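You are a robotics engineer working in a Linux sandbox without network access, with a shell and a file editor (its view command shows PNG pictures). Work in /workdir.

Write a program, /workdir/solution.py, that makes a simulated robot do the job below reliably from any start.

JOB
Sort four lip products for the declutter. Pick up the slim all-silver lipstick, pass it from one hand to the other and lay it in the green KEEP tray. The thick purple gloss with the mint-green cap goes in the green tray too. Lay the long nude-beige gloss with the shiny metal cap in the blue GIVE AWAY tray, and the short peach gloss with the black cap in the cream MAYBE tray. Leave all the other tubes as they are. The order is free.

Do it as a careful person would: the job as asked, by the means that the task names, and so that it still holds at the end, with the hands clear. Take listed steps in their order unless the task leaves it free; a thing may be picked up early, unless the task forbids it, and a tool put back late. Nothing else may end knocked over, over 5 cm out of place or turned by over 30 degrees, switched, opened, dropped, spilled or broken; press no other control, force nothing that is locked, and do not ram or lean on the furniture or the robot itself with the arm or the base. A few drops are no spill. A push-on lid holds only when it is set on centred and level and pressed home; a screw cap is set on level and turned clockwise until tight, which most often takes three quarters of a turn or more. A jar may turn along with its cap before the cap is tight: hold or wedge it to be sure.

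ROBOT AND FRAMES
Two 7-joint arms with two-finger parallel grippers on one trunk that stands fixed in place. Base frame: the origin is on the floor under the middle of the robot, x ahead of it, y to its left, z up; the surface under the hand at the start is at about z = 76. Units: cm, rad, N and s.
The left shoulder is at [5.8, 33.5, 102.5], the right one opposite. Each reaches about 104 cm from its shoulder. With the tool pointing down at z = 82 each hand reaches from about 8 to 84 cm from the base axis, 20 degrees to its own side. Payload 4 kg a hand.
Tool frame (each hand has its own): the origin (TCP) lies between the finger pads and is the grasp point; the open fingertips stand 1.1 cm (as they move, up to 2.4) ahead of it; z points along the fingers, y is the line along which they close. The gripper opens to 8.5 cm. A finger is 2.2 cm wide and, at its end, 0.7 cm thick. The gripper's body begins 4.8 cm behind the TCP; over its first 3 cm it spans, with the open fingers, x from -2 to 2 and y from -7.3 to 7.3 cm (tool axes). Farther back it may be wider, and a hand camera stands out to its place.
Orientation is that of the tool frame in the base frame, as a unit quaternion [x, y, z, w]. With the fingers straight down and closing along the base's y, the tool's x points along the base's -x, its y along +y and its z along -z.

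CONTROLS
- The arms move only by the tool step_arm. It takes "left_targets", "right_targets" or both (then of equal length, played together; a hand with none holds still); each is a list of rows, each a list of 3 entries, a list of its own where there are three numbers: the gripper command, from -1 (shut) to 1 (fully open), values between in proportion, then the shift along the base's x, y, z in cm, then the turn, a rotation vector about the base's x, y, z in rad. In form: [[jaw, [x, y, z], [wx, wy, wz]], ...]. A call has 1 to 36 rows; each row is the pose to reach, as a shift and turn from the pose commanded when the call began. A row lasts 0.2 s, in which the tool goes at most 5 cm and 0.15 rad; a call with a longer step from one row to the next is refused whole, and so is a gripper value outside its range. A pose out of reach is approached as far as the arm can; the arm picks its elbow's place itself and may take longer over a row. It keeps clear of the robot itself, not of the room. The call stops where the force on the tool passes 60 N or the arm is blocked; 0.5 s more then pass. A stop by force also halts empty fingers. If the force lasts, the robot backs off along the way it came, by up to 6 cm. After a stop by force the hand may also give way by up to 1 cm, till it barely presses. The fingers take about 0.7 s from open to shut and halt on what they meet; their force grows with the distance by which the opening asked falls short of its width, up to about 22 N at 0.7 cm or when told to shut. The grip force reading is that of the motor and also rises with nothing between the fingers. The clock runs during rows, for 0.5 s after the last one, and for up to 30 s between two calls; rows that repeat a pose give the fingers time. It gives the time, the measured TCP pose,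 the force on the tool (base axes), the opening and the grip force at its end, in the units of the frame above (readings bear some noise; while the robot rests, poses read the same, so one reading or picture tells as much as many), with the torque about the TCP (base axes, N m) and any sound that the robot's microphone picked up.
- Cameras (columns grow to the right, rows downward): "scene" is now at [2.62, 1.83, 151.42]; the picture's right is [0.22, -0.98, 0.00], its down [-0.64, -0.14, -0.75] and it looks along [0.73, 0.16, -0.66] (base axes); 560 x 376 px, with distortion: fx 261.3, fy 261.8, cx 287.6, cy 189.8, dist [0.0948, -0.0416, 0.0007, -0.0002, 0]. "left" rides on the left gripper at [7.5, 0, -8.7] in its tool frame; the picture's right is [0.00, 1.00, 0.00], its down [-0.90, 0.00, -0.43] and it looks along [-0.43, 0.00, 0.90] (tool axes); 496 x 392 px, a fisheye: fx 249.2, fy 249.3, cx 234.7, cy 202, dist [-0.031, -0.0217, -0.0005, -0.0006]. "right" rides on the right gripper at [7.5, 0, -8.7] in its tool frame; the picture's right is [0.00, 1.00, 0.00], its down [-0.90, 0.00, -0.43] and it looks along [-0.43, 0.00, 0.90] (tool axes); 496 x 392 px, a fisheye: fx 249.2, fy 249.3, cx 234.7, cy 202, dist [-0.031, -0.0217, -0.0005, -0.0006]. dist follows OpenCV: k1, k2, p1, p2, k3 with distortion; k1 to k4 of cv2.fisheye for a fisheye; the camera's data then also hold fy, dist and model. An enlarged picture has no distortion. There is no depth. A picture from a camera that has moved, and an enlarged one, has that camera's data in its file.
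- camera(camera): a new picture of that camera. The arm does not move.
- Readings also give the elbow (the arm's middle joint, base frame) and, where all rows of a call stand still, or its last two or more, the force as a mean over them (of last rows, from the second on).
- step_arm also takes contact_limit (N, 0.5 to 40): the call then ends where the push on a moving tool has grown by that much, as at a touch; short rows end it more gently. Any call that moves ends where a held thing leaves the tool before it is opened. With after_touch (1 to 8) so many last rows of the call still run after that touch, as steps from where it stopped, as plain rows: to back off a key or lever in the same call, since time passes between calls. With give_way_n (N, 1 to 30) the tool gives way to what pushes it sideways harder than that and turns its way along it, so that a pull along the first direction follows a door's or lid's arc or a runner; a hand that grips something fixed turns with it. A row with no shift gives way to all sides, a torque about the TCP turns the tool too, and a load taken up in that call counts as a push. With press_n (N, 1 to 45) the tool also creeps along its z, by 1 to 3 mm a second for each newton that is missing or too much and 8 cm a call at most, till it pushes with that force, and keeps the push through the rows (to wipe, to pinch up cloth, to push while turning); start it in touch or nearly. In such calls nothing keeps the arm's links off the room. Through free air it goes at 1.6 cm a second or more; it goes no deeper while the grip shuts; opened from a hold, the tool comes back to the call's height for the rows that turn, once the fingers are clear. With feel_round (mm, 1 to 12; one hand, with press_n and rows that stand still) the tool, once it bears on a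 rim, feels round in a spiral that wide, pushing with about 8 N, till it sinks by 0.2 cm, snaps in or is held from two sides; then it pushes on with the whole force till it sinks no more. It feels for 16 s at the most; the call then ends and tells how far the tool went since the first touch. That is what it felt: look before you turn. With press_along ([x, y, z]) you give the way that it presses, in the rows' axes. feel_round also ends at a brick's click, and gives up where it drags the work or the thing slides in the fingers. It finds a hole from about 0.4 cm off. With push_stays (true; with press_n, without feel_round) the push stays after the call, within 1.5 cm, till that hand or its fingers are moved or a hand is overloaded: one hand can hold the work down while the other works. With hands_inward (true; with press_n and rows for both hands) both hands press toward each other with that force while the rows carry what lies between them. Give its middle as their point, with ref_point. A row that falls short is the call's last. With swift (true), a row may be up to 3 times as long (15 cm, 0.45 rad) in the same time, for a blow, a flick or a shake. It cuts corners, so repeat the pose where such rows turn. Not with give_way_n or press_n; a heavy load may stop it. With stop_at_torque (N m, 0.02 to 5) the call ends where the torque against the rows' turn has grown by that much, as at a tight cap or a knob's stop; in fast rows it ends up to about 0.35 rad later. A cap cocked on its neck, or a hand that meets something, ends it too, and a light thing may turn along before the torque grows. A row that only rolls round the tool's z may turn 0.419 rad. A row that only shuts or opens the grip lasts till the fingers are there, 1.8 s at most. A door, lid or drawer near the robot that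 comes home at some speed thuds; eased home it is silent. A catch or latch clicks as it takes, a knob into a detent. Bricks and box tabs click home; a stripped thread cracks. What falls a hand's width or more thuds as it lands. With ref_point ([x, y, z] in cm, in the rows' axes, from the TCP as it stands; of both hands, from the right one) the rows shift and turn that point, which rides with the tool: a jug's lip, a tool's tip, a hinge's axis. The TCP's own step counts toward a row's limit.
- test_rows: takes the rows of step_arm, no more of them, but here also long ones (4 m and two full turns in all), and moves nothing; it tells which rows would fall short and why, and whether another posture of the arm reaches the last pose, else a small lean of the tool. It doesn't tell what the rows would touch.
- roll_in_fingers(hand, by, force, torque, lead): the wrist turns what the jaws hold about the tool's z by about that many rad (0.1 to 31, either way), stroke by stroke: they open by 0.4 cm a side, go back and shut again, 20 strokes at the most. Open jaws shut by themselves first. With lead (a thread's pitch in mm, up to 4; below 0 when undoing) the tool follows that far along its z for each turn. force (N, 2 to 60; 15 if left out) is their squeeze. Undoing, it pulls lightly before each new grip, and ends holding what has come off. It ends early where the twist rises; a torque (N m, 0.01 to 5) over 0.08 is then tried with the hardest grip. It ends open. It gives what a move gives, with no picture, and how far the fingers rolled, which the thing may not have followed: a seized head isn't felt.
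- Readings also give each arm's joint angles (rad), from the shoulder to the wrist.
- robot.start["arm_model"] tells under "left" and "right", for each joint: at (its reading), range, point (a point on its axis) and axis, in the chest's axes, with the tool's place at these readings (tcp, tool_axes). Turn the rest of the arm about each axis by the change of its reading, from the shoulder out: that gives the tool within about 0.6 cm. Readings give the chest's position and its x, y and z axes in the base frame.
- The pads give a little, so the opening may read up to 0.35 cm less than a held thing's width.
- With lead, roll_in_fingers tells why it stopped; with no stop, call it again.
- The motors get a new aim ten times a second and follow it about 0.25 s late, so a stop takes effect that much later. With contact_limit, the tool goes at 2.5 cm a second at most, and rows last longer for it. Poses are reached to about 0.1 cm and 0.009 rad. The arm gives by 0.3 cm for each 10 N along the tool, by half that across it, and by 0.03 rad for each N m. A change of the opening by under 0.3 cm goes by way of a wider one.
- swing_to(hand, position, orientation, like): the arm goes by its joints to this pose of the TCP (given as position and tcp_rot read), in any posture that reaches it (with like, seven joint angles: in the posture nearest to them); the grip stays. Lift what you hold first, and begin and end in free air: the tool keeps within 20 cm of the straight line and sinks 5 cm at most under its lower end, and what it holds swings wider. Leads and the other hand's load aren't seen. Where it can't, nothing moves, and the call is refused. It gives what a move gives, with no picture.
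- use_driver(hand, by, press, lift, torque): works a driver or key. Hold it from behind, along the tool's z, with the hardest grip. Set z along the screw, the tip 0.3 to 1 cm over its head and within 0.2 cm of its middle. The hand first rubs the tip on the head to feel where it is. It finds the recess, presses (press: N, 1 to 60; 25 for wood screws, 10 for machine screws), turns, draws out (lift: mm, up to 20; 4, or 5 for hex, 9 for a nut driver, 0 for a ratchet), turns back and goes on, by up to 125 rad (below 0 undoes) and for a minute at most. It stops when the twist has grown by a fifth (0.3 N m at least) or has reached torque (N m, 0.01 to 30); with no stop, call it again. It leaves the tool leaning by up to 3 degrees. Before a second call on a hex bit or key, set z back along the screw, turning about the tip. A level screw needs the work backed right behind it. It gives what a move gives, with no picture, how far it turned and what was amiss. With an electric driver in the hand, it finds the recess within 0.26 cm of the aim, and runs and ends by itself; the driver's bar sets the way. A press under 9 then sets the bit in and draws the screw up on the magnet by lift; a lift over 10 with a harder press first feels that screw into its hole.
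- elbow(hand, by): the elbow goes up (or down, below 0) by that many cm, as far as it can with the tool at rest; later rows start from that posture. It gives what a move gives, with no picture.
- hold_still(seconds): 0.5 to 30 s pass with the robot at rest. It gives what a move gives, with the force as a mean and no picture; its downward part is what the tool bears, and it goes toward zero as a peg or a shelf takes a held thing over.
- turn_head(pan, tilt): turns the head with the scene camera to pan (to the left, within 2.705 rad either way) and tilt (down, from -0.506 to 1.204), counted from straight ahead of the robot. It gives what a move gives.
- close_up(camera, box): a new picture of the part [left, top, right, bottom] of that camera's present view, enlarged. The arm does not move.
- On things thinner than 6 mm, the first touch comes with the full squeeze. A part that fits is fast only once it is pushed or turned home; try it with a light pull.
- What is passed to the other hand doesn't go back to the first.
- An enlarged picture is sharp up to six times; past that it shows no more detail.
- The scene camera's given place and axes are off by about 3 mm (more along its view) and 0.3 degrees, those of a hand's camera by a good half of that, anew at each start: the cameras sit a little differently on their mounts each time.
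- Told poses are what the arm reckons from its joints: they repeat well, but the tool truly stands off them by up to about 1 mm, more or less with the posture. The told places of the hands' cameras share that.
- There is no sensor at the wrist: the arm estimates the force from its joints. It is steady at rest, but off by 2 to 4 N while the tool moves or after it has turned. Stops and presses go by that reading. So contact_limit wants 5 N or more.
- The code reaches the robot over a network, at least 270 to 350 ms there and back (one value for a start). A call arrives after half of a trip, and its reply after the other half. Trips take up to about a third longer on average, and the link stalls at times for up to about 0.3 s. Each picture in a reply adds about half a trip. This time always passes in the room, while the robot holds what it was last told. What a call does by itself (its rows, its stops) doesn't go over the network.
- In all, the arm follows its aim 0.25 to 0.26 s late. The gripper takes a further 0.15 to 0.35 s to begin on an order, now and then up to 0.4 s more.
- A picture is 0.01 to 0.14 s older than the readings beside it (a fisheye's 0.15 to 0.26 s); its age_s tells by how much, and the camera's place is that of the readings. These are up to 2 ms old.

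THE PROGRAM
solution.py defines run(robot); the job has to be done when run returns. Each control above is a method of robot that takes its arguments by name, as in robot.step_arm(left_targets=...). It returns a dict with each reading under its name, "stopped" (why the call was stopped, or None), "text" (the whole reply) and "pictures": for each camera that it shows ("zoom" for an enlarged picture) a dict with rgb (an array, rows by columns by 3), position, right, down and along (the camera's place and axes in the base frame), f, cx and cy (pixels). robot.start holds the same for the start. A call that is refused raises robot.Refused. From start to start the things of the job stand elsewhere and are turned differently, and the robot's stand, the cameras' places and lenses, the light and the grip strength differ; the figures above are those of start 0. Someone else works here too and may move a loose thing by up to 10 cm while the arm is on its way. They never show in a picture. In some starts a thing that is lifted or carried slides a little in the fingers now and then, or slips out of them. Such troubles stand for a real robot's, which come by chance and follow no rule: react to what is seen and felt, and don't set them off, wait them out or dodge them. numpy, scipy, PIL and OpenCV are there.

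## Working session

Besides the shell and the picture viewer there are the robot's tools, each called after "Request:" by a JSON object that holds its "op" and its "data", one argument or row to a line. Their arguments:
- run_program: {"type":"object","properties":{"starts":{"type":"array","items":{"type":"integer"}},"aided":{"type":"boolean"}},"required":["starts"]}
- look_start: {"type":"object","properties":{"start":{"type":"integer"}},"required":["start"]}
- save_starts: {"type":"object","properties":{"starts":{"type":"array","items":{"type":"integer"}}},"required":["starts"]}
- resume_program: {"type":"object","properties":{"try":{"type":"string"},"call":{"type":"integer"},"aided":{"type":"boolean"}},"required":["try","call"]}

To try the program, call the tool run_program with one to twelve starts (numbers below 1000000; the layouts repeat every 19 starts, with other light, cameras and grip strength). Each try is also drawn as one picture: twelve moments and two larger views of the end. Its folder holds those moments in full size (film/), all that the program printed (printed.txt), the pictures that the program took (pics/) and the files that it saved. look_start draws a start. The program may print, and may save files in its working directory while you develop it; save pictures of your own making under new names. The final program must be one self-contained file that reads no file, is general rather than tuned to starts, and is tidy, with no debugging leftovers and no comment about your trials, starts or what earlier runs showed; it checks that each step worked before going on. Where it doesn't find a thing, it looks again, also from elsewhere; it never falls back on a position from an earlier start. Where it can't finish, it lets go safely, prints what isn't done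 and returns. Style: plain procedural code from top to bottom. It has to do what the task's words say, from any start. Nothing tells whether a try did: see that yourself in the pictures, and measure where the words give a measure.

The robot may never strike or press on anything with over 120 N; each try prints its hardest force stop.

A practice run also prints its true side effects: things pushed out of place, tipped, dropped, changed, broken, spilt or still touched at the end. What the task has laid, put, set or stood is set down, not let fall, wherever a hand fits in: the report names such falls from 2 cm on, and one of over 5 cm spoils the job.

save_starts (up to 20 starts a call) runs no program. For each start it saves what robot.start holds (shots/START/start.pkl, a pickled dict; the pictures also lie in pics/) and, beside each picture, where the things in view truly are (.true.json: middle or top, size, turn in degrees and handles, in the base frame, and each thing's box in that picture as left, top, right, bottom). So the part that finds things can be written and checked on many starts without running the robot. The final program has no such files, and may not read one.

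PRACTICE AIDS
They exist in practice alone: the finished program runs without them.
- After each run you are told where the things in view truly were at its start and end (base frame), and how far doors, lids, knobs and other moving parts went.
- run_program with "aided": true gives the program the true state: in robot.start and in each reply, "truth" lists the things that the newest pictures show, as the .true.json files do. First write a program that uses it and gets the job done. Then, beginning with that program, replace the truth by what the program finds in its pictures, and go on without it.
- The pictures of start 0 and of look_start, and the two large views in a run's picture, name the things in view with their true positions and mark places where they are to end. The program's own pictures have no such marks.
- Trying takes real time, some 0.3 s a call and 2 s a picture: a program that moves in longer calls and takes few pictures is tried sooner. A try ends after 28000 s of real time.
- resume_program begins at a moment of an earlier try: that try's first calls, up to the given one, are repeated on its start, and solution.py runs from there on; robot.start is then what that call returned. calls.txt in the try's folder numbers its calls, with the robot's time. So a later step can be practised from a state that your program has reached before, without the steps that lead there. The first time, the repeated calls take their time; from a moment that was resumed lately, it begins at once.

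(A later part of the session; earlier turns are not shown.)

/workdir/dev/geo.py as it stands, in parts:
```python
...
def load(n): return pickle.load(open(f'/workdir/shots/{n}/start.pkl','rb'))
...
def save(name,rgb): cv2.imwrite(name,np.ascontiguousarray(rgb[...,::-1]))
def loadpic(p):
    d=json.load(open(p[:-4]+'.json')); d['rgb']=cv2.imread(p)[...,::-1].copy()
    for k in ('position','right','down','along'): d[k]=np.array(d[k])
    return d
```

View /workdir/v/a.png

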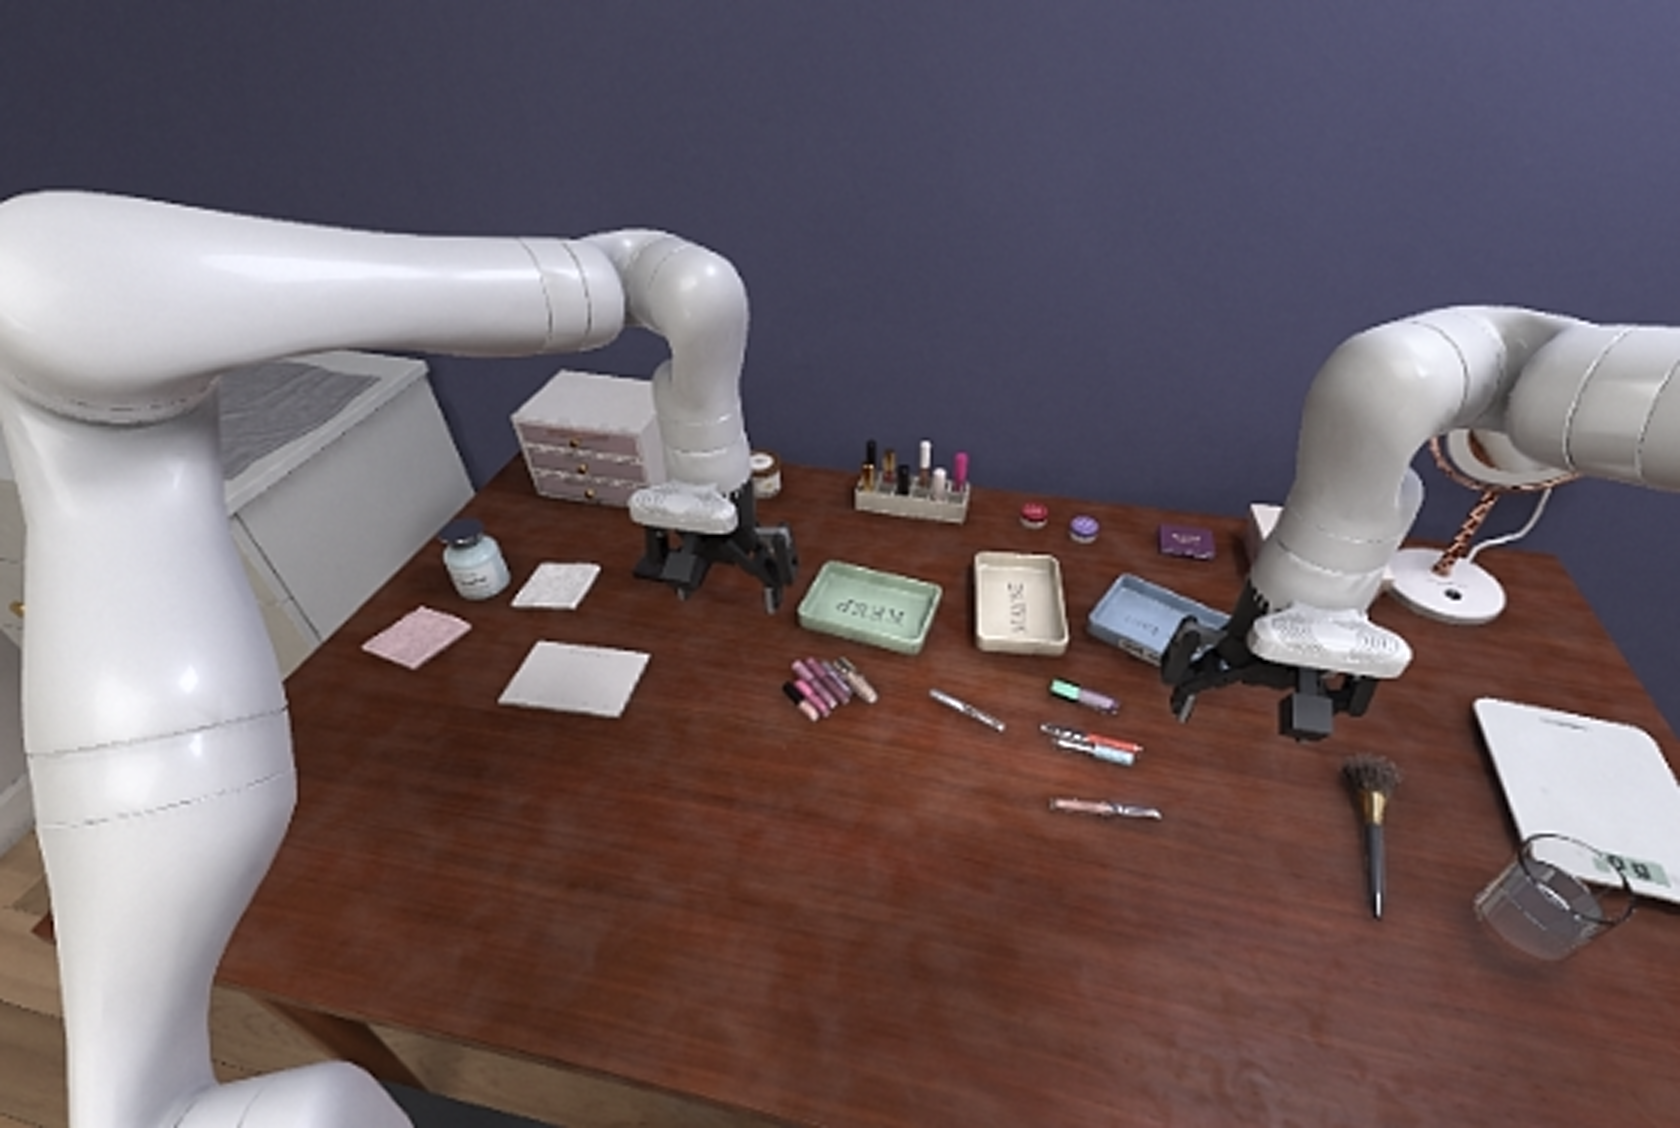

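View /workdir/v/b.png

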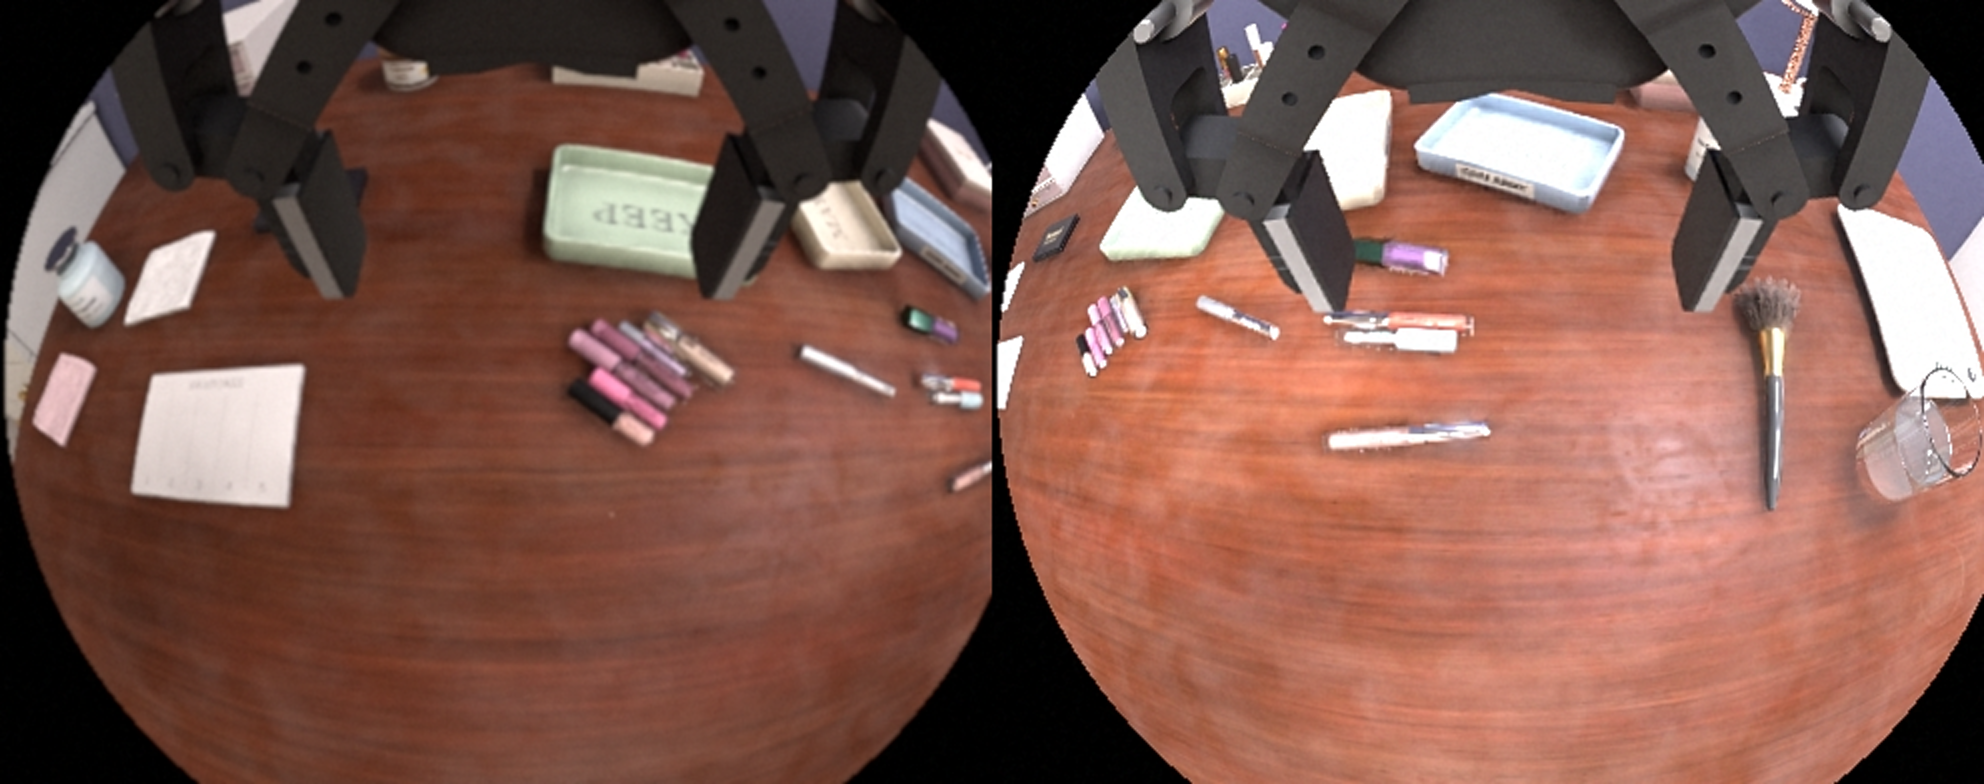

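```bash
cd /workdir/dev; python3 -c "
from geo import *
ims=[load(n)['pictures']['scene']['rgb'] for n in range(19)]
ims.append(ims[0]*0)
save('../v/a.png',cv2.resize(np.vstack([np.hstack(ims[i*4:i*4+4]) for i in range(5)]),None,fx=.85,fy=.85,interpolation=cv2.INTER_AREA))
ims=[np.hstack([load(n)['pictures'][c]['rgb'][::-1,::-1][:300] for c in ('left','right')]) for n in range(1,19)]
save('../v/b.png',cv2.resize(np.vstack([np.hstack(ims[i*3:i*3+3]) for i in range(6)]),None,fx=.66,fy=.66,interpolation=cv2.INTER_AREA))
"
```

```text
(no output)
```

View /workdir/v/a.png

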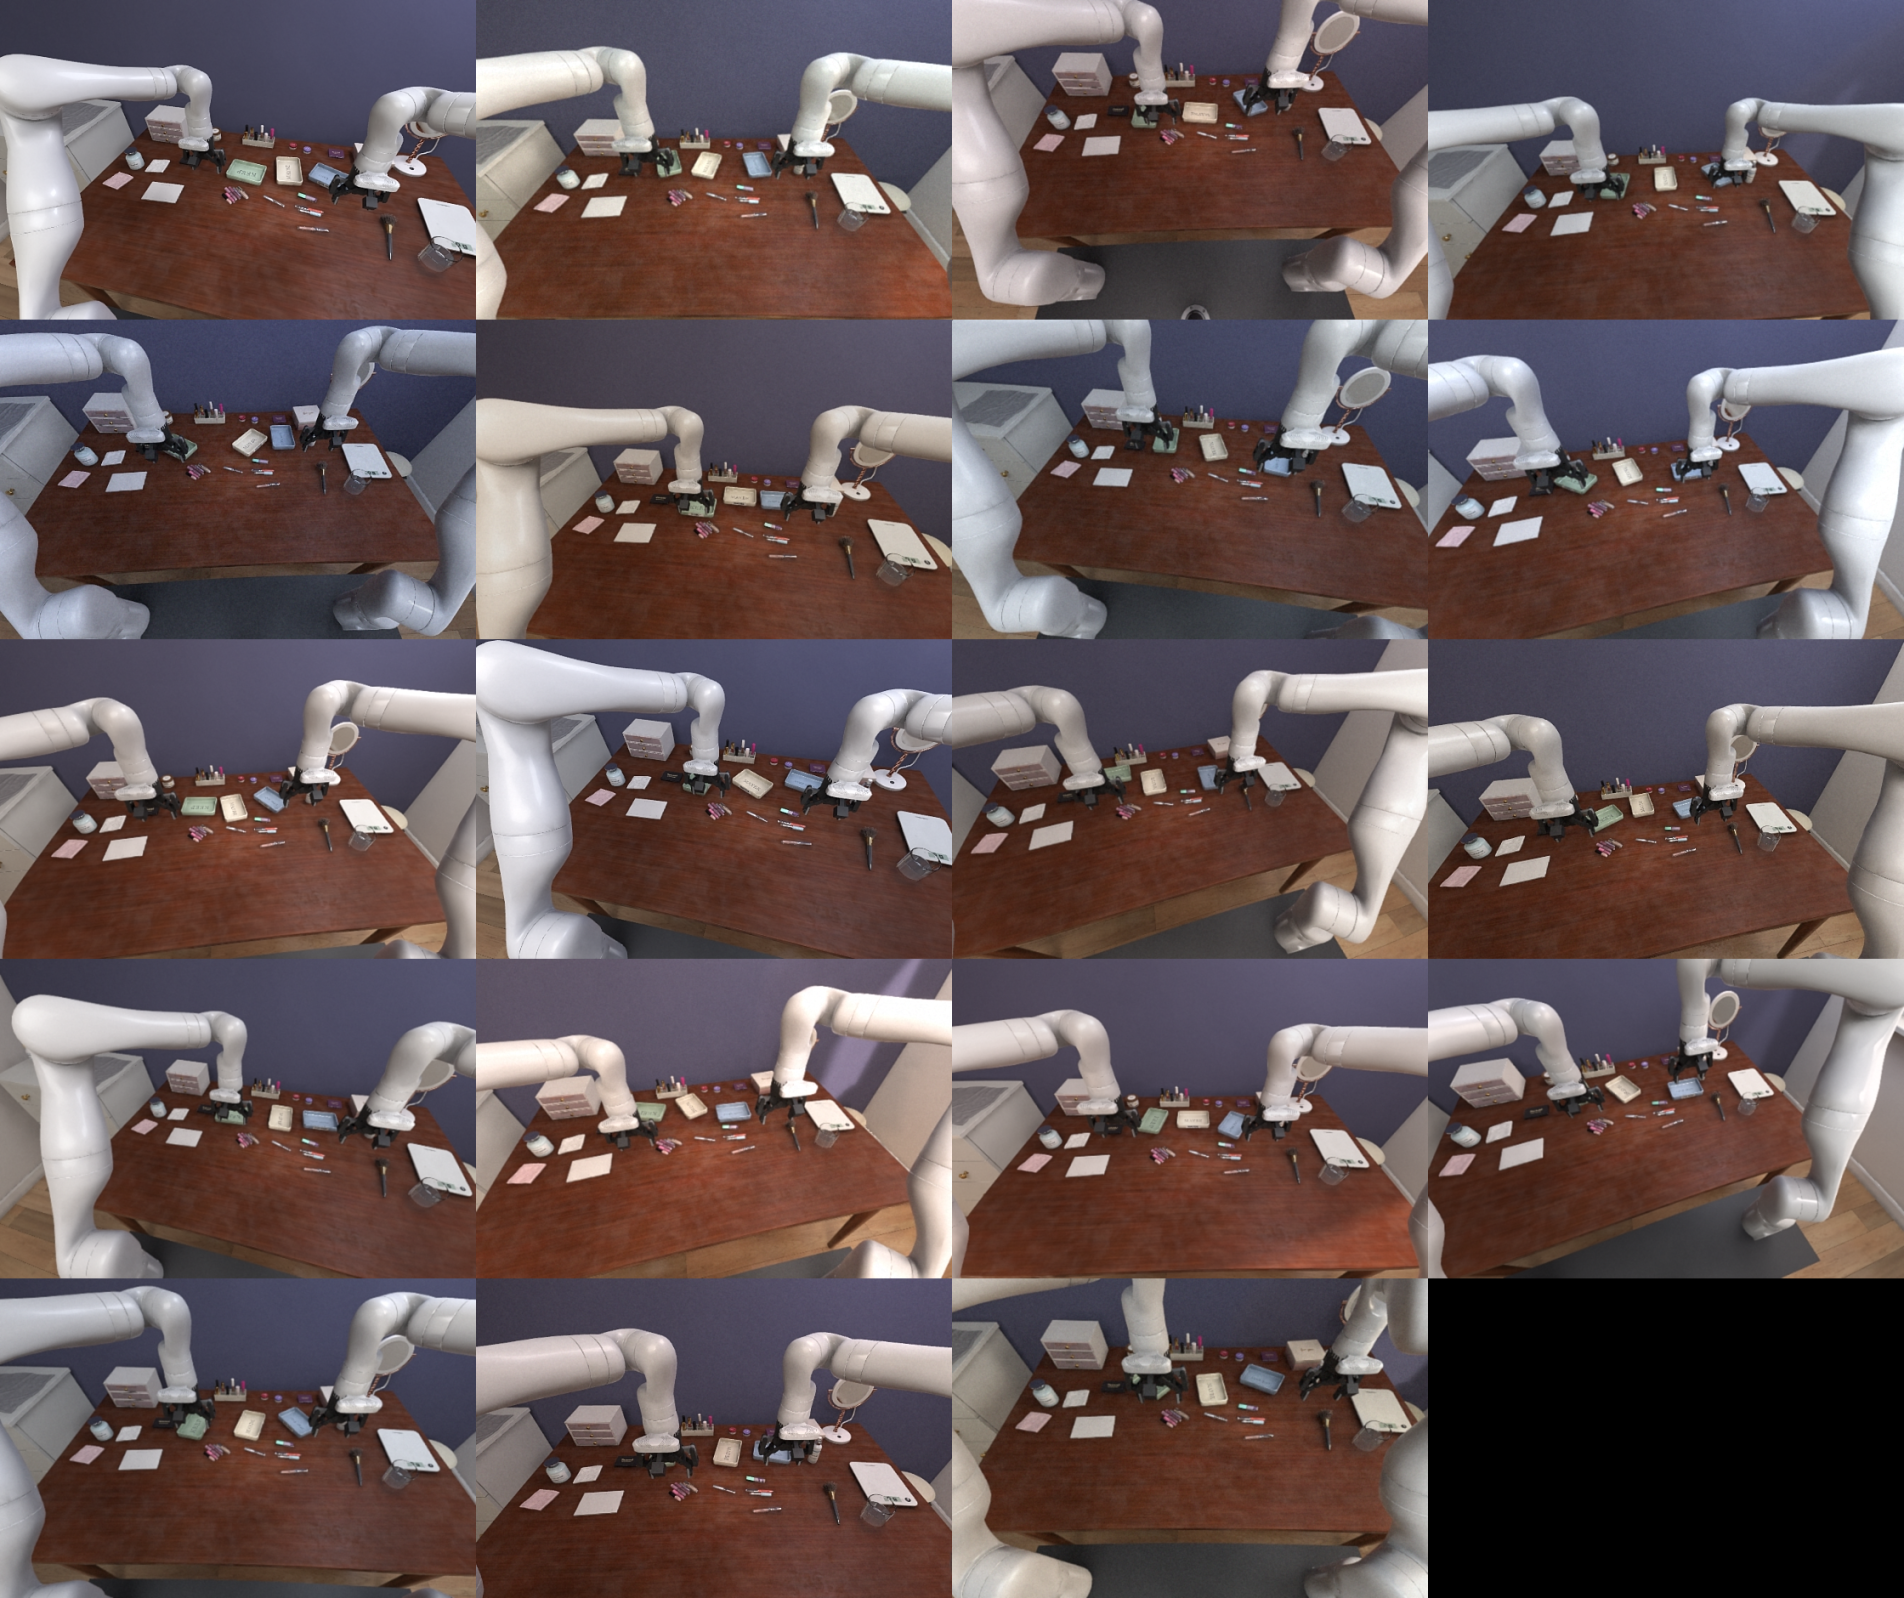

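View /workdir/v/b.png

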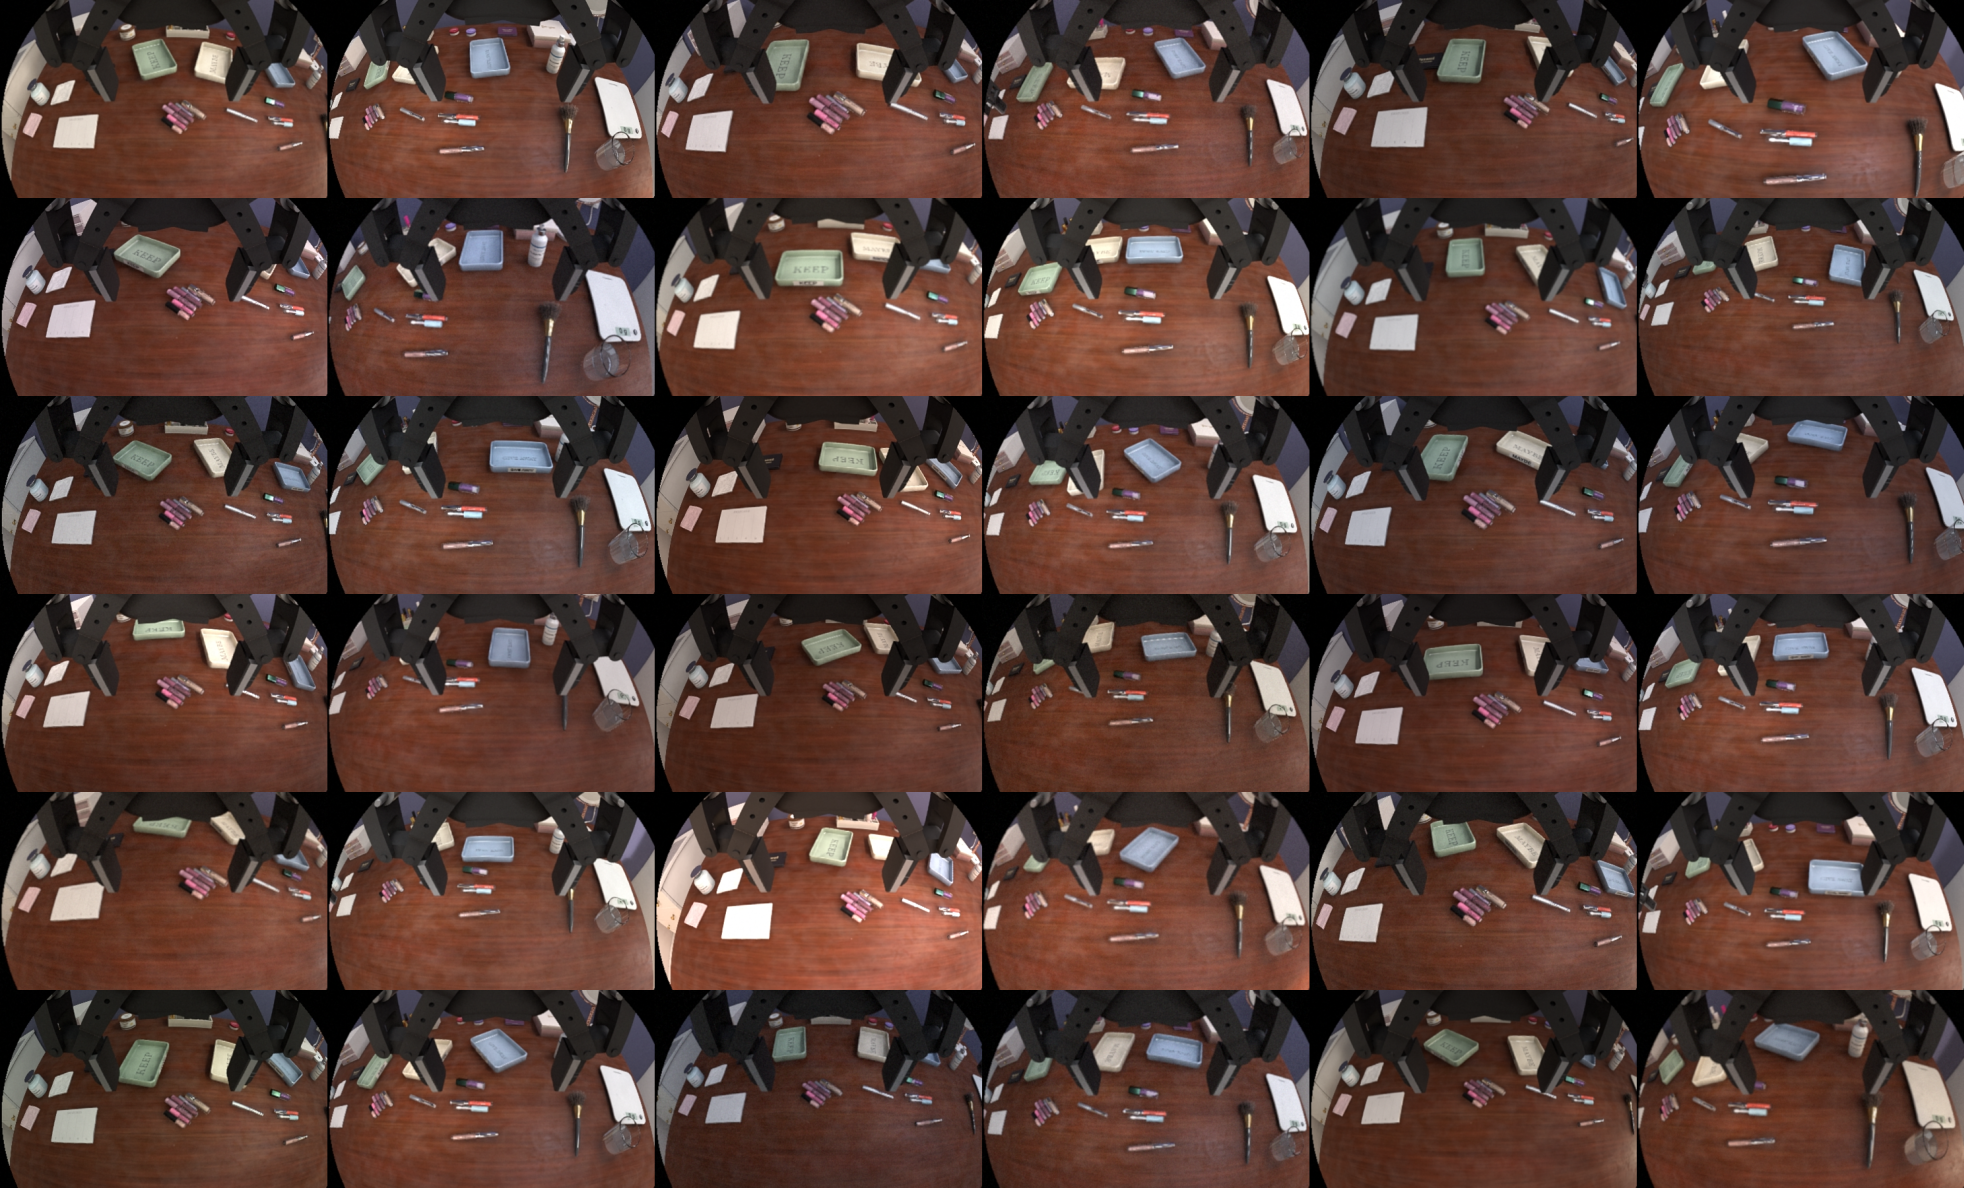

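```bash
cd /workdir; cat > solution.py <<'E'
import numpy as np, pickle
from scipy.spatial.transform import Rotation as Rot
def tool(h,p=0,r=0):
    return Rot.from_euler('z',h,degrees=True)*Rot.from_euler('x',r,degrees=True)*Rot.from_euler('y',-p,degrees=True)*Rot.from_euler('x',180,degrees=True)
def run(robot):
    S={'r':robot.start}; out={}
    def move(hand,pos,R,jaw=1):
        r=S['r']; p0=np.array(r[hand+'_position']); R0=Rot.from_quat(r[hand+'_tcp_rot'])
        d=np.array(pos)-p0; w=(R*R0.inv()).as_rotvec()
        n=int(max(np.linalg.norm(d)/4,np.linalg.norm(w)/.14,2))+1
        rows=[[jaw,list(d*(i+1)/n),list(w*(i+1)/n)] for i in range(n)]; rows+=rows[-1:]
        t=robot.test_rows(**{hand+'_targets':rows}); print('TEST',{k:v for k,v in t.items() if k!='pictures'})
        S['r']=robot.step_arm(**{hand+'_targets':rows})
        r=S['r']
        print(hand,pos,r[hand+'_position'],(Rot.from_quat(r[hand+'_tcp_rot'])*R.inv()).magnitude(),r[hand+'_joint angles'],r[hand+'_elbow'],r[hand+'_grip_width'],r['stopped'],list(r['pictures']),r['time'])
        return r
    move('left',[50,38,100],tool(-90)); r=move('left',[45,40,100],tool(0))
    print(r['text'])
    move('right',[50,-38,100],tool(90)); move('right',[45,-40,100],tool(0))
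    r=robot.turn_head(pan=0,tilt=0.85); print(r['text'],list(r['pictures']))
    r=robot.close_up(camera='scene',box=[190,125,370,245]); print(r['text'],{k:(v.shape if k=='rgb' else v) for k,v in r['pictures']['zoom'].items()})
    r=robot.close_up(camera='scene',box=[205,175,298,237])
    r=robot.close_up(camera='scene',box=[270,175,363,237])
    print(r.get('truth'))
    move('left',[59.5,22,85],tool(-39))
    r=robot.camera(camera='left'); print(r['text'])
    r=robot.close_up(camera='left',box=[135,80,335,280]);print(r['text'],{k:(v.shape if k=='rgb' else v) for k,v in r['pictures']['zoom'].items()})
    move('left',[77,17.4,88],tool(-10,25),0)
    move('left',[45,40,100],tool(0),-1)
    move('right',[62,0,85],tool(68),0)
    r=robot.close_up(camera='right',box=[135,80,335,280])
    print(r.get('truth'))
    move('right',[67.5,-12,85],tool(76),-.5)
    move('right',[53,-13,85],tool(96),.5)
    r=robot.close_up(camera='right',box=[135,80,335,280])
    move('right',[55,-5,95],tool(0,0,60),-.7)
    move('left',[59,5,95],tool(0,0,-60),0)
    r=robot.close_up(camera='scene',box=[190,105,370,225])
E
```

```text
(no output)
```

Request:
{"op": "run_program", "data": {
  "starts": [0],
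  "aided": true
}}

```text
start 0: the program ran to its end; ended at 45 s after 33 calls; force stops 0; side effects: none; picture: runs/002_start0/film.png
truly, at the start (base frame, cm): slim cherry lipstick middle [62.0, 0.4, 76.6], turned -22.0 degrees; keep tray top [77.0, 17.4, 76.4], turned 83.0 degrees; orchid shimmer lip gloss middle [67.5, -12.1, 77.1], turned -14.0 degrees; nude lip gloss middle [52.9, -11.5, 76.7], turned -174.0 degrees; give away tray top [81.1, -20.9, 76.4], turned -115.0 degrees; peach mini lip gloss middle [59.0, 21.3, 76.7], turned -39.0 degrees; maybe tray top [82.2, -2.0, 76.4], turned 7.0 degrees; peach mini lip gloss wand middle [60.0, 22.5, 76.7], turned -39.0 degrees; nude lip gloss wand middle [53.1, -13.4, 76.7], turned -174.0 degrees; pink mini lip gloss wand middle [60.9, 21.3, 76.6], turned -39.0 degrees; pink mini lip gloss middle [60.1, 20.4, 76.6], turned -39.0 degrees; dusty rose lip gloss wand middle [63.0, 21.6, 76.7], turned -40.0 degrees; dusty rose lip gloss middle [61.9, 20.3, 76.7], turned -40.0 degrees; plum lip gloss wand middle [63.8, 20.1, 76.7], turned -40.0 degrees; plum lip gloss middle [62.7, 18.9, 76.7], turned -40.0 degrees; slim lilac lip gloss wand middle [64.7, 19.2, 76.5], turned -41.0 degrees
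truly, at the end (base frame, cm): slim cherry lipstick middle [62.0, 0.4, 76.6], turned -22.0 degrees; keep tray top [77.0, 17.4, 76.4], turned 83.0 degrees; orchid shimmer lip gloss middle [67.5, -12.1, 77.1], turned -14.0 degrees; nude lip gloss middle [52.9, -11.5, 76.7], turned -174.0 degrees; peach mini lip gloss middle [59.0, 21.3, 76.7], turned -39.0 degrees; maybe tray top [82.2, -2.0, 76.4], turned 7.0 degrees; slim cherry lipstick cap middle [63.8, 4.9, 76.6], turned -22.0 degrees; clear lip gloss middle [60.4, -10.2, 76.7], turned 176.0 degrees; coral lip gloss wand middle [61.9, -11.3, 76.7], turned -4.0 degrees; clear lip gloss wand middle [60.3, -12.1, 76.7], turned 176.0 degrees; coral lip gloss middle [61.7, -13.2, 76.7], turned -4.0 degrees; pearl lip oil middle [63.6, 15.8, 76.9], turned -40.0 degrees; nude lip gloss wand middle [53.1, -13.4, 76.7], turned -174.0 degrees; orchid shimmer lip gloss wand middle [67.9, -10.7, 77.1], turned -14.0 degrees; plum lip gloss middle [62.7, 18.9, 76.7], turned -40.0 degrees; pearl lip oil wand middle [64.4, 16.8, 76.9], turned -40.0 degrees
 [55.04, -5.06, 94.99] 0.007442838844810407 [-0.447, 0.899, -0.806, 1.662, -0.661, 0.756, 0.398] [35.11, -47.79, 129.01] 1.33 None [] 40.8
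TEST {'stopped': None, 'text': 'every row is in reach', 'every row is in reach': '', 'truth': [{'name': 'slim cherry lipstick', 'centre': [62.0, 0.4, 76.6], 'size': [1.2, 1.2, 4.7], 'yaw': -22.0, 'tilt': 90, 'foot_top_z': [76.0, 77.3]}, {'name': 'keep tray', 'top': [77.0, 17.4, 76.4], 'size': [15.6, 10.0], 'yaw': 83.0}, {'name': 'orchid shimmer lip gloss', 'centre': [67.5, -12.1, 77.1], 'size': [2.3, 2.2, 5.6], 'yaw': -14.0, 'tilt': 90, 'foot_top_z': [76.0, 78.2]}, {'name': 'nude lip gloss', 'centre': [52.9, -11.5, 76.7], 'size': [1.4, 1.4, 7.8], 'yaw': -174.0, 'tilt': 90, 'foot_top_z': [76.0, 77.4]}, {'name': 'give away tray', 'top': [81.1, -20.9, 76.4], 'size': [15.6, 10.0], 'yaw': -115.0}, {'name': 'peach mini lip gloss', 'centre': [59.0, 21.3, 76.7], 'size': [1.4, 1.4, 3.4], 'yaw': -39.0, 'tilt': 90, 'foot_top_z': [76.0, 77.4]}, {'name': 'maybe tray', 'top': [82.2, -2.0, 76.4], 'size': [15.6, 10.0], 'yaw': 7.0}, {'name': 'clear lip gloss', 'centre': [60.4, -10.2, 76.7], 'size': [1.4, 1.4, 5.6], 'yaw': 176.0, 'tilt': 90, 'foot_top_z': [76.0, 77.4]}, {'name': 'coral lip gloss wand', 'centre': [61.9, -11.3, 76.7], 'size': [1.3, 1.3, 10.3], 'yaw': -4.0, 'tilt': 90, 'foot_top_z': [76.0, 77.3]}, {'name': 'clear lip gloss wand', 'centre': [60.3, -12.1, 76.7], 'size': [1.4, 1.4, 8.1], 'yaw': 176.0, 'tilt': 90, 'foot_top_z': [76.0, 77.4]}, {'name': 'coral lip gloss', 'centre': [61.7, -13.2, 76.7], 'size': [1.4, 1.4, 7.9], 'yaw': -4.0, 'tilt': 90, 'foot_top_z': [76.0, 77.4]}, {'name': 'nude lip gloss wand', 'centre': [53.1, -13.4, 76.7], 'size': [1.3, 1.3, 10.3], 'yaw': -174.0, 'tilt': 90, 'foot_top_z': [76.0, 77.3]}, {'name': 'orchid shimmer lip gloss wand', 'centre': [67.9, -10.7, 77.1], 'size': [2.3, 2.2, 7.2], 'yaw': -14.0, 'tilt': 90, 'foot_top_z': [76.0, 78.2]}, {'name':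 'slim cherry lipstick cap', 'centre': [63.8, 4.9, 76.6], 'size': [1.2, 1.2, 4.8], 'yaw': -22.0, 'tilt': 90, 'foot_top_z': [76.0, 77.3]}, {'name': 'pearl lip oil', 'centre': [63.6, 15.8, 76.9], 'size': [1.9, 1.9, 5.3], 'yaw': -40.0, 'tilt': 90, 'foot_top_z': [76.0, 77.9]}, {'name': 'swatch tile', 'centre': [58.0, 50.5, 76.3], 'size': [15.0, 10.0, 0.7], 'yaw': -87.0, 'tilt': 0, 'foot_top_z': [76.0, 76.7]}]}
left [59, 5, 95] [59.03, 5.04, 95.01] 0.005225612108660119 [-0.353, 0.92, -0.677, 1.504, -0.702, 0.881, 0.396] [36.9, 45.1, 128.29] 4.29 None [] 44.2
```

```bash
cd /workdir/runs/002_start0; ls . pics film; sed "s/'truth'.*//" printed.txt | grep -v "^\[{" | cut -c1-420; head -8 calls.txt | cut -c1-200
```

```text
.:
calls.txt
film
film.png
pics
printed.txt
solution.py

film:
00_0s.png
01_8s.png
02_8s.png
03_15s.png
04_21s.png
05_21s.png
06_28s.png
07_28s.png
08_34s.png
09_41s.png
10_41s.png
11_45s.png

pics:
000_left.json
000_left.png
000_right.json
000_right.png
000_scene.json
000_scene.png
012_zoom.json
012_zoom.png
013_zoom.json
013_zoom.png
014_zoom.json
014_zoom.png
018_left.json
018_left.png
019_zoom.json
019_zoom.png
027_zoom.json
027_zoom.png
033_zoom.json
033_zoom.png
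039_zoom.json
039_zoom.png
TEST {'stopped': None, 'text': 'every row is in reach', 'every row is in reach': '', 
left [50, 38, 100] [49.97, 38.02, 100.0] 0.004000598801103125 [-0.527, 0.424, -0.604, 1.555, 0.25, 1.237, 1.456] [20.29, 42.1, 141.0] 8.53 None [] 3.6
TEST {'stopped': None, 'text': 'every row is in reach', 'every row is in reach': '', 
left [45, 40, 100] [45.04, 39.98, 100.09] 0.0028284252391302836 [-0.386, 0.269, -0.26, 1.707, 0.072, 1.173, 0.106] [15.98, 37.7, 143.12] 8.53 None [] 7.5
time: 7.5
left_position: [45.04, 39.98, 100.09]
left_tcp_rot: [1.0, 0.0, 0.001, 0.001]
left_wrist_force: [2.3, -0.6, 3.8]
left_wrist_torque: [-0.28, 0.31, -0.37]
left_grip_width: 8.53
left_finger_force: 0.1
left_joint angles: [-0.386, 0.269, -0.26, 1.707, 0.072, 1.173, 0.106]
left_elbow: [15.98, 37.7, 143.12]
right_position: [50.51, -20.18, 97.66]
right_tcp_rot: [0.002, 1.0, 0.001, 0.001]
right_wrist_force: [-1.2, -1.4, -3.4]
right_wrist_torque: [0.12, -0.14, -0.06]
right_grip_width: 8.53
right_finger_force: 0.1
right_joint angles: [-0.255, 0.571, -0.866, 1.525, 0.449, 1.251, 2.466]
right_elbow: [27.42, -39.41, 138.11]
left joints allow a turn about the tool's z of: [4.014, -3.316]
chest position: [-0.01, 0.0, 102.49]
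chest axes: [[1.0, 0.0, 0.0], [0.0, 1.0, 0.0], [0.0, 0.0, 1.0]]
head pan, tilt: [0.22, 0.721]
TEST {'stopped': None, 'text': 'every row is in reach', 'every row is in reach': '', 
right [50, -38, 100] [49.98, -38.05, 99.99] 0.00529228946766516 [-0.449, 0.403, -0.478, 1.555, 0.192, 1.227, 1.511] [20.3, -40.6, 141.3] 8.53 None [] 11.3
TEST {'stopped': None, 'text': 'every row is in reach', 'every row is in reach': '', 
right [45, -40, 100] [45.03, -39.94, 99.98] 0.005656839164620209 [-0.302, 0.262, -0.154, 1.712, 0.038, 1.168, 0.14] [16.11, -36.71, 143.2] 8.53 None [] 15.0
time: 16.5
left_position: [45.03, 40.0, 99.98]
left_tcp_rot: [1.0, -0.001, 0.001, 0.001]
left_wrist_force: [4.7, -1.8, 3.7]
left_wrist_torque: [0.07, 0.92, -0.3]
left_grip_width: 8.53
left_finger_force: 0.1
left_joint angles: [-0.386, 0.271, -0.26, 1.707, 0.072, 1.171, 0.108]
left_elbow: [16.11, 37.7, 143.1]
right_position: [45.04, -39.94, 99.97]
right_tcp_rot: [1.0, 0.001, 0.002, -0.002]
right_wrist_force: [-1.6, 0.3, -4.2]
right_wrist_torque: [-0.1, -0.48, 0.36]
right_grip_width: 8.53
right_finger_force: 0.1
right_joint angles: [-0.304, 0.262, -0.154, 1.712, 0.038, 1.168, 0.141]
right_elbow: [16.11, -36.7, 143.1]
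chest position: [-0.01, 0.0, 102.49]
chest axes: [[1.0, 0.0, 0.0], [0.0, 1.0, 0.0], [0.0, 0.0, 1.0]]
head pan, tilt: [-0.002, 0.85] []
3.14 times; it has an f, cx and cy of its own {'position': array([ 2.2200e+00, -1.0000e-02,  1.5037e+02]), 'right': array([-0.0013, -1.    ,  0.    ]), 'down': array([-0.751 ,  0.001 , -0.6603]), 'along': array([ 0.6603, -0.0008, -0.751 ]), 'f': 821.5, 'cx': 303.0, 'cy': 202.7, 'age_s': 0.018, 'rgb': (375, 560, 3)}
TEST {'stopped': None, 'text': 'every row is in reach', 'every row is in reach': '', 
left [59.5, 22, 85] [59.47, 21.95, 85.02] 0.006511085259295272 [-0.014, 0.785, -0.389, 1.405, 0.321, 1.014, 0.232] [35.61, 34.01, 132.38] 8.53 None [] 20.9
taken
2.09 times; it has an f, cx and cy of its own {'position': array([65.34, 17.24, 93.75]), 'right': array([-6.239e-01, -7.815e-01,  2.000e-04]), 'down': array([-0.7053,  0.5632,  0.4306]), 'along': array([-0.3367,  0.2685, -0.9026]), 'f': 521.2, 'cx': 246.9, 'cy': 308.5, 'age_s': 0.199, 'rgb': (496, 496, 3)}
TEST {'stopped': None, 'text': 'every row is in reach', 'every row is in reach': '', 
left [77, 17.4, 88] [76.99, 17.4, 88.05] 0.0022585550384304613 [0.127, 0.862, -0.197, 1.182, 0.272, 0.686, -0.222] [37.69, 29.51, 129.9] 4.24 None [] 24.2
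TEST {'stopped': None, 'text': 'every row is in reach', 'every row is in reach': '', 
left [45, 40, 100] [44.96, 40.05, 99.97] 0.003464098151042304 [-0.387, 0.271, -0.262, 1.709, 0.073, 1.171, 0.105] [16.0, 37.7, 143.09] 0.0 None [] 27.7
TEST {'stopped': None, 'text': 'every row is in reach', 'every row is in reach': '', 
right [62, 0, 85] [62.02, 0.1, 85.06] 0.005664445010734673 [0.394, 1.026, -0.384, 0.876, 0.342, 1.295, 0.487] [39.29, -19.69, 124.5] 4.24 None [] 31.4
TEST {'stopped': None, 'text': 'every row is in reach', 'every row is in reach': '', 
right [67.5, -12, 85] [67.48, -12.13, 84.92] 0.0030171896991728698 [0.164, 1.028, -0.443, 0.895, 0.394, 1.285, 0.805] [41.51, -27.69, 124.51] 2.13 None [] 34.1
TEST {'stopped': None, 'text': 'every row is in reach', 'every row is in reach': '', 
right [53, -13, 85] [52.96, -12.97, 85.06] 0.006927556422731762 [0.075, 0.754, -0.548, 1.539, 0.438, 0.977, 0.925] [34.5, -31.51, 133.38] 6.4 None [] 36.2
TEST {'stopped': None, 'text': 'every row is in reach', 'every row is in reach': '', 
right [55, -5, 95] [55.04, -5.06, 94.99] 0.007442838844810407 [-0.447, 0.899, -0.806, 1.662, -0.661, 0.756, 0.398] [35.11, -47.79, 129.01] 1.33 None [] 40.8
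TEST {'stopped': None, 'text': 'every row is in reach', 'every row is in reach': '', 
left [59, 5, 95] [59.03, 5.04, 95.01] 0.005225612108660119 [-0.353, 0.92, -0.677, 1.504, -0.702, 0.881, 0.396] [36.9, 45.1, 128.29] 4.29 None [] 44.2
1 0.2 s test_rows
2 3.6 s step_arm
3 4.1 s test_rows
4 7.5 s step_arm
5 7.9 s test_rows
6 11.3 s step_arm
7 11.6 s test_rows
8 15.0 s step_arm
```

View /workdir/runs/002_start0/film.png

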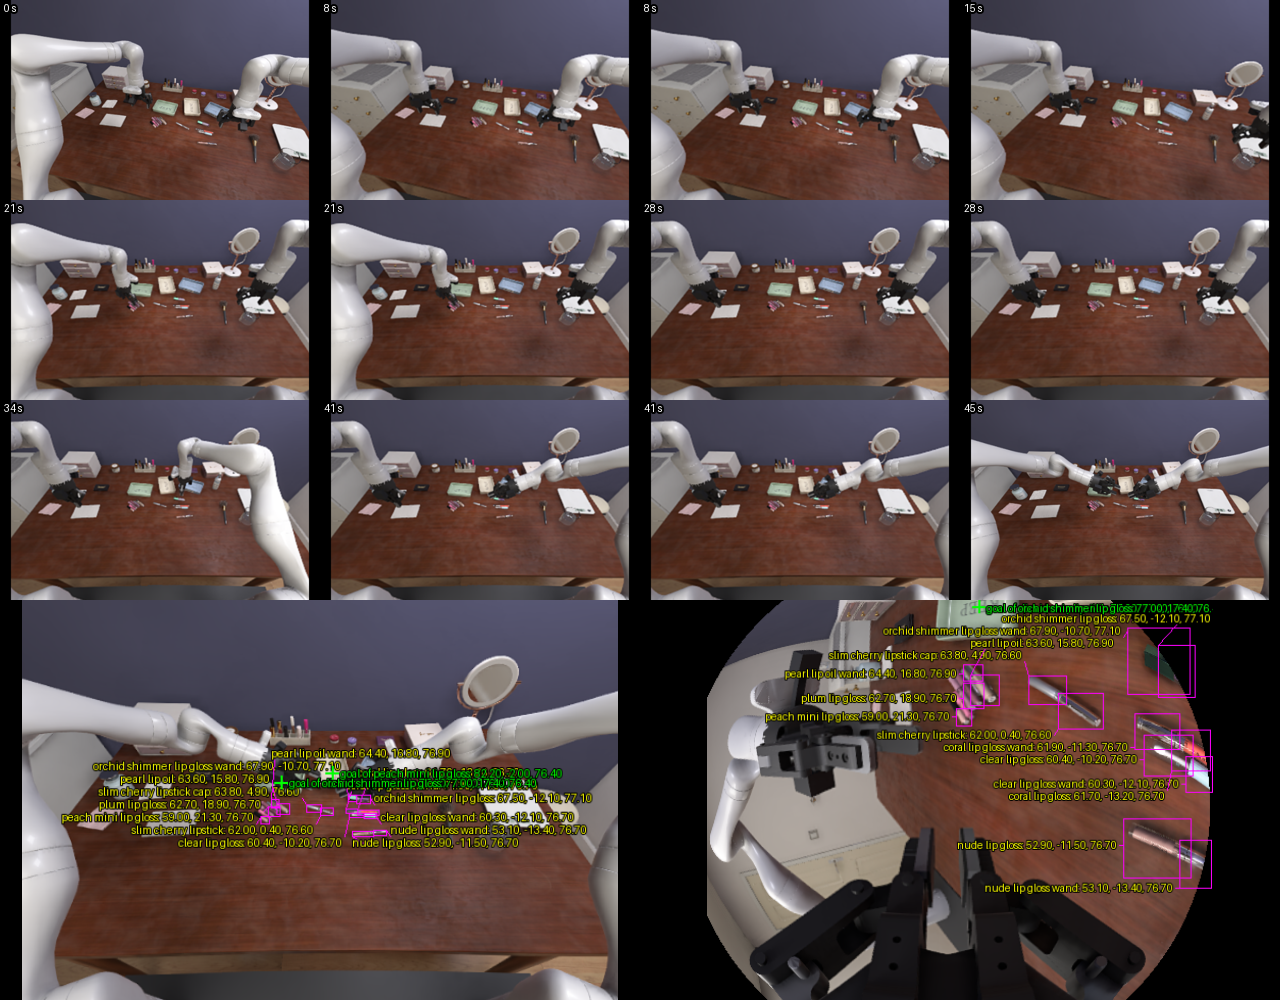

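```bash
cd /workdir/dev; python3 -c "
from geo import *
L=lambda n: loadpic('../runs/002_start0/pics/'+n+'.png')['rgb']
a=[cv2.resize(L(n),(840,562),interpolation=cv2.INTER_CUBIC) for n in ('012_zoom','013_zoom','014_zoom','039_zoom')]
save('../v/a.png',np.vstack([np.hstack(a[:2]),np.hstack(a[2:])]))
a=[cv2.copyMakeBorder(L('018_left'),0,104,0,0,0)]+[L(n) for n in ('019_zoom','027_zoom','033_zoom')]
save('../v/b.png',np.vstack([np.hstack(a[:2]),np.hstack(a[2:])]))
"
```

```text
(no output)
```

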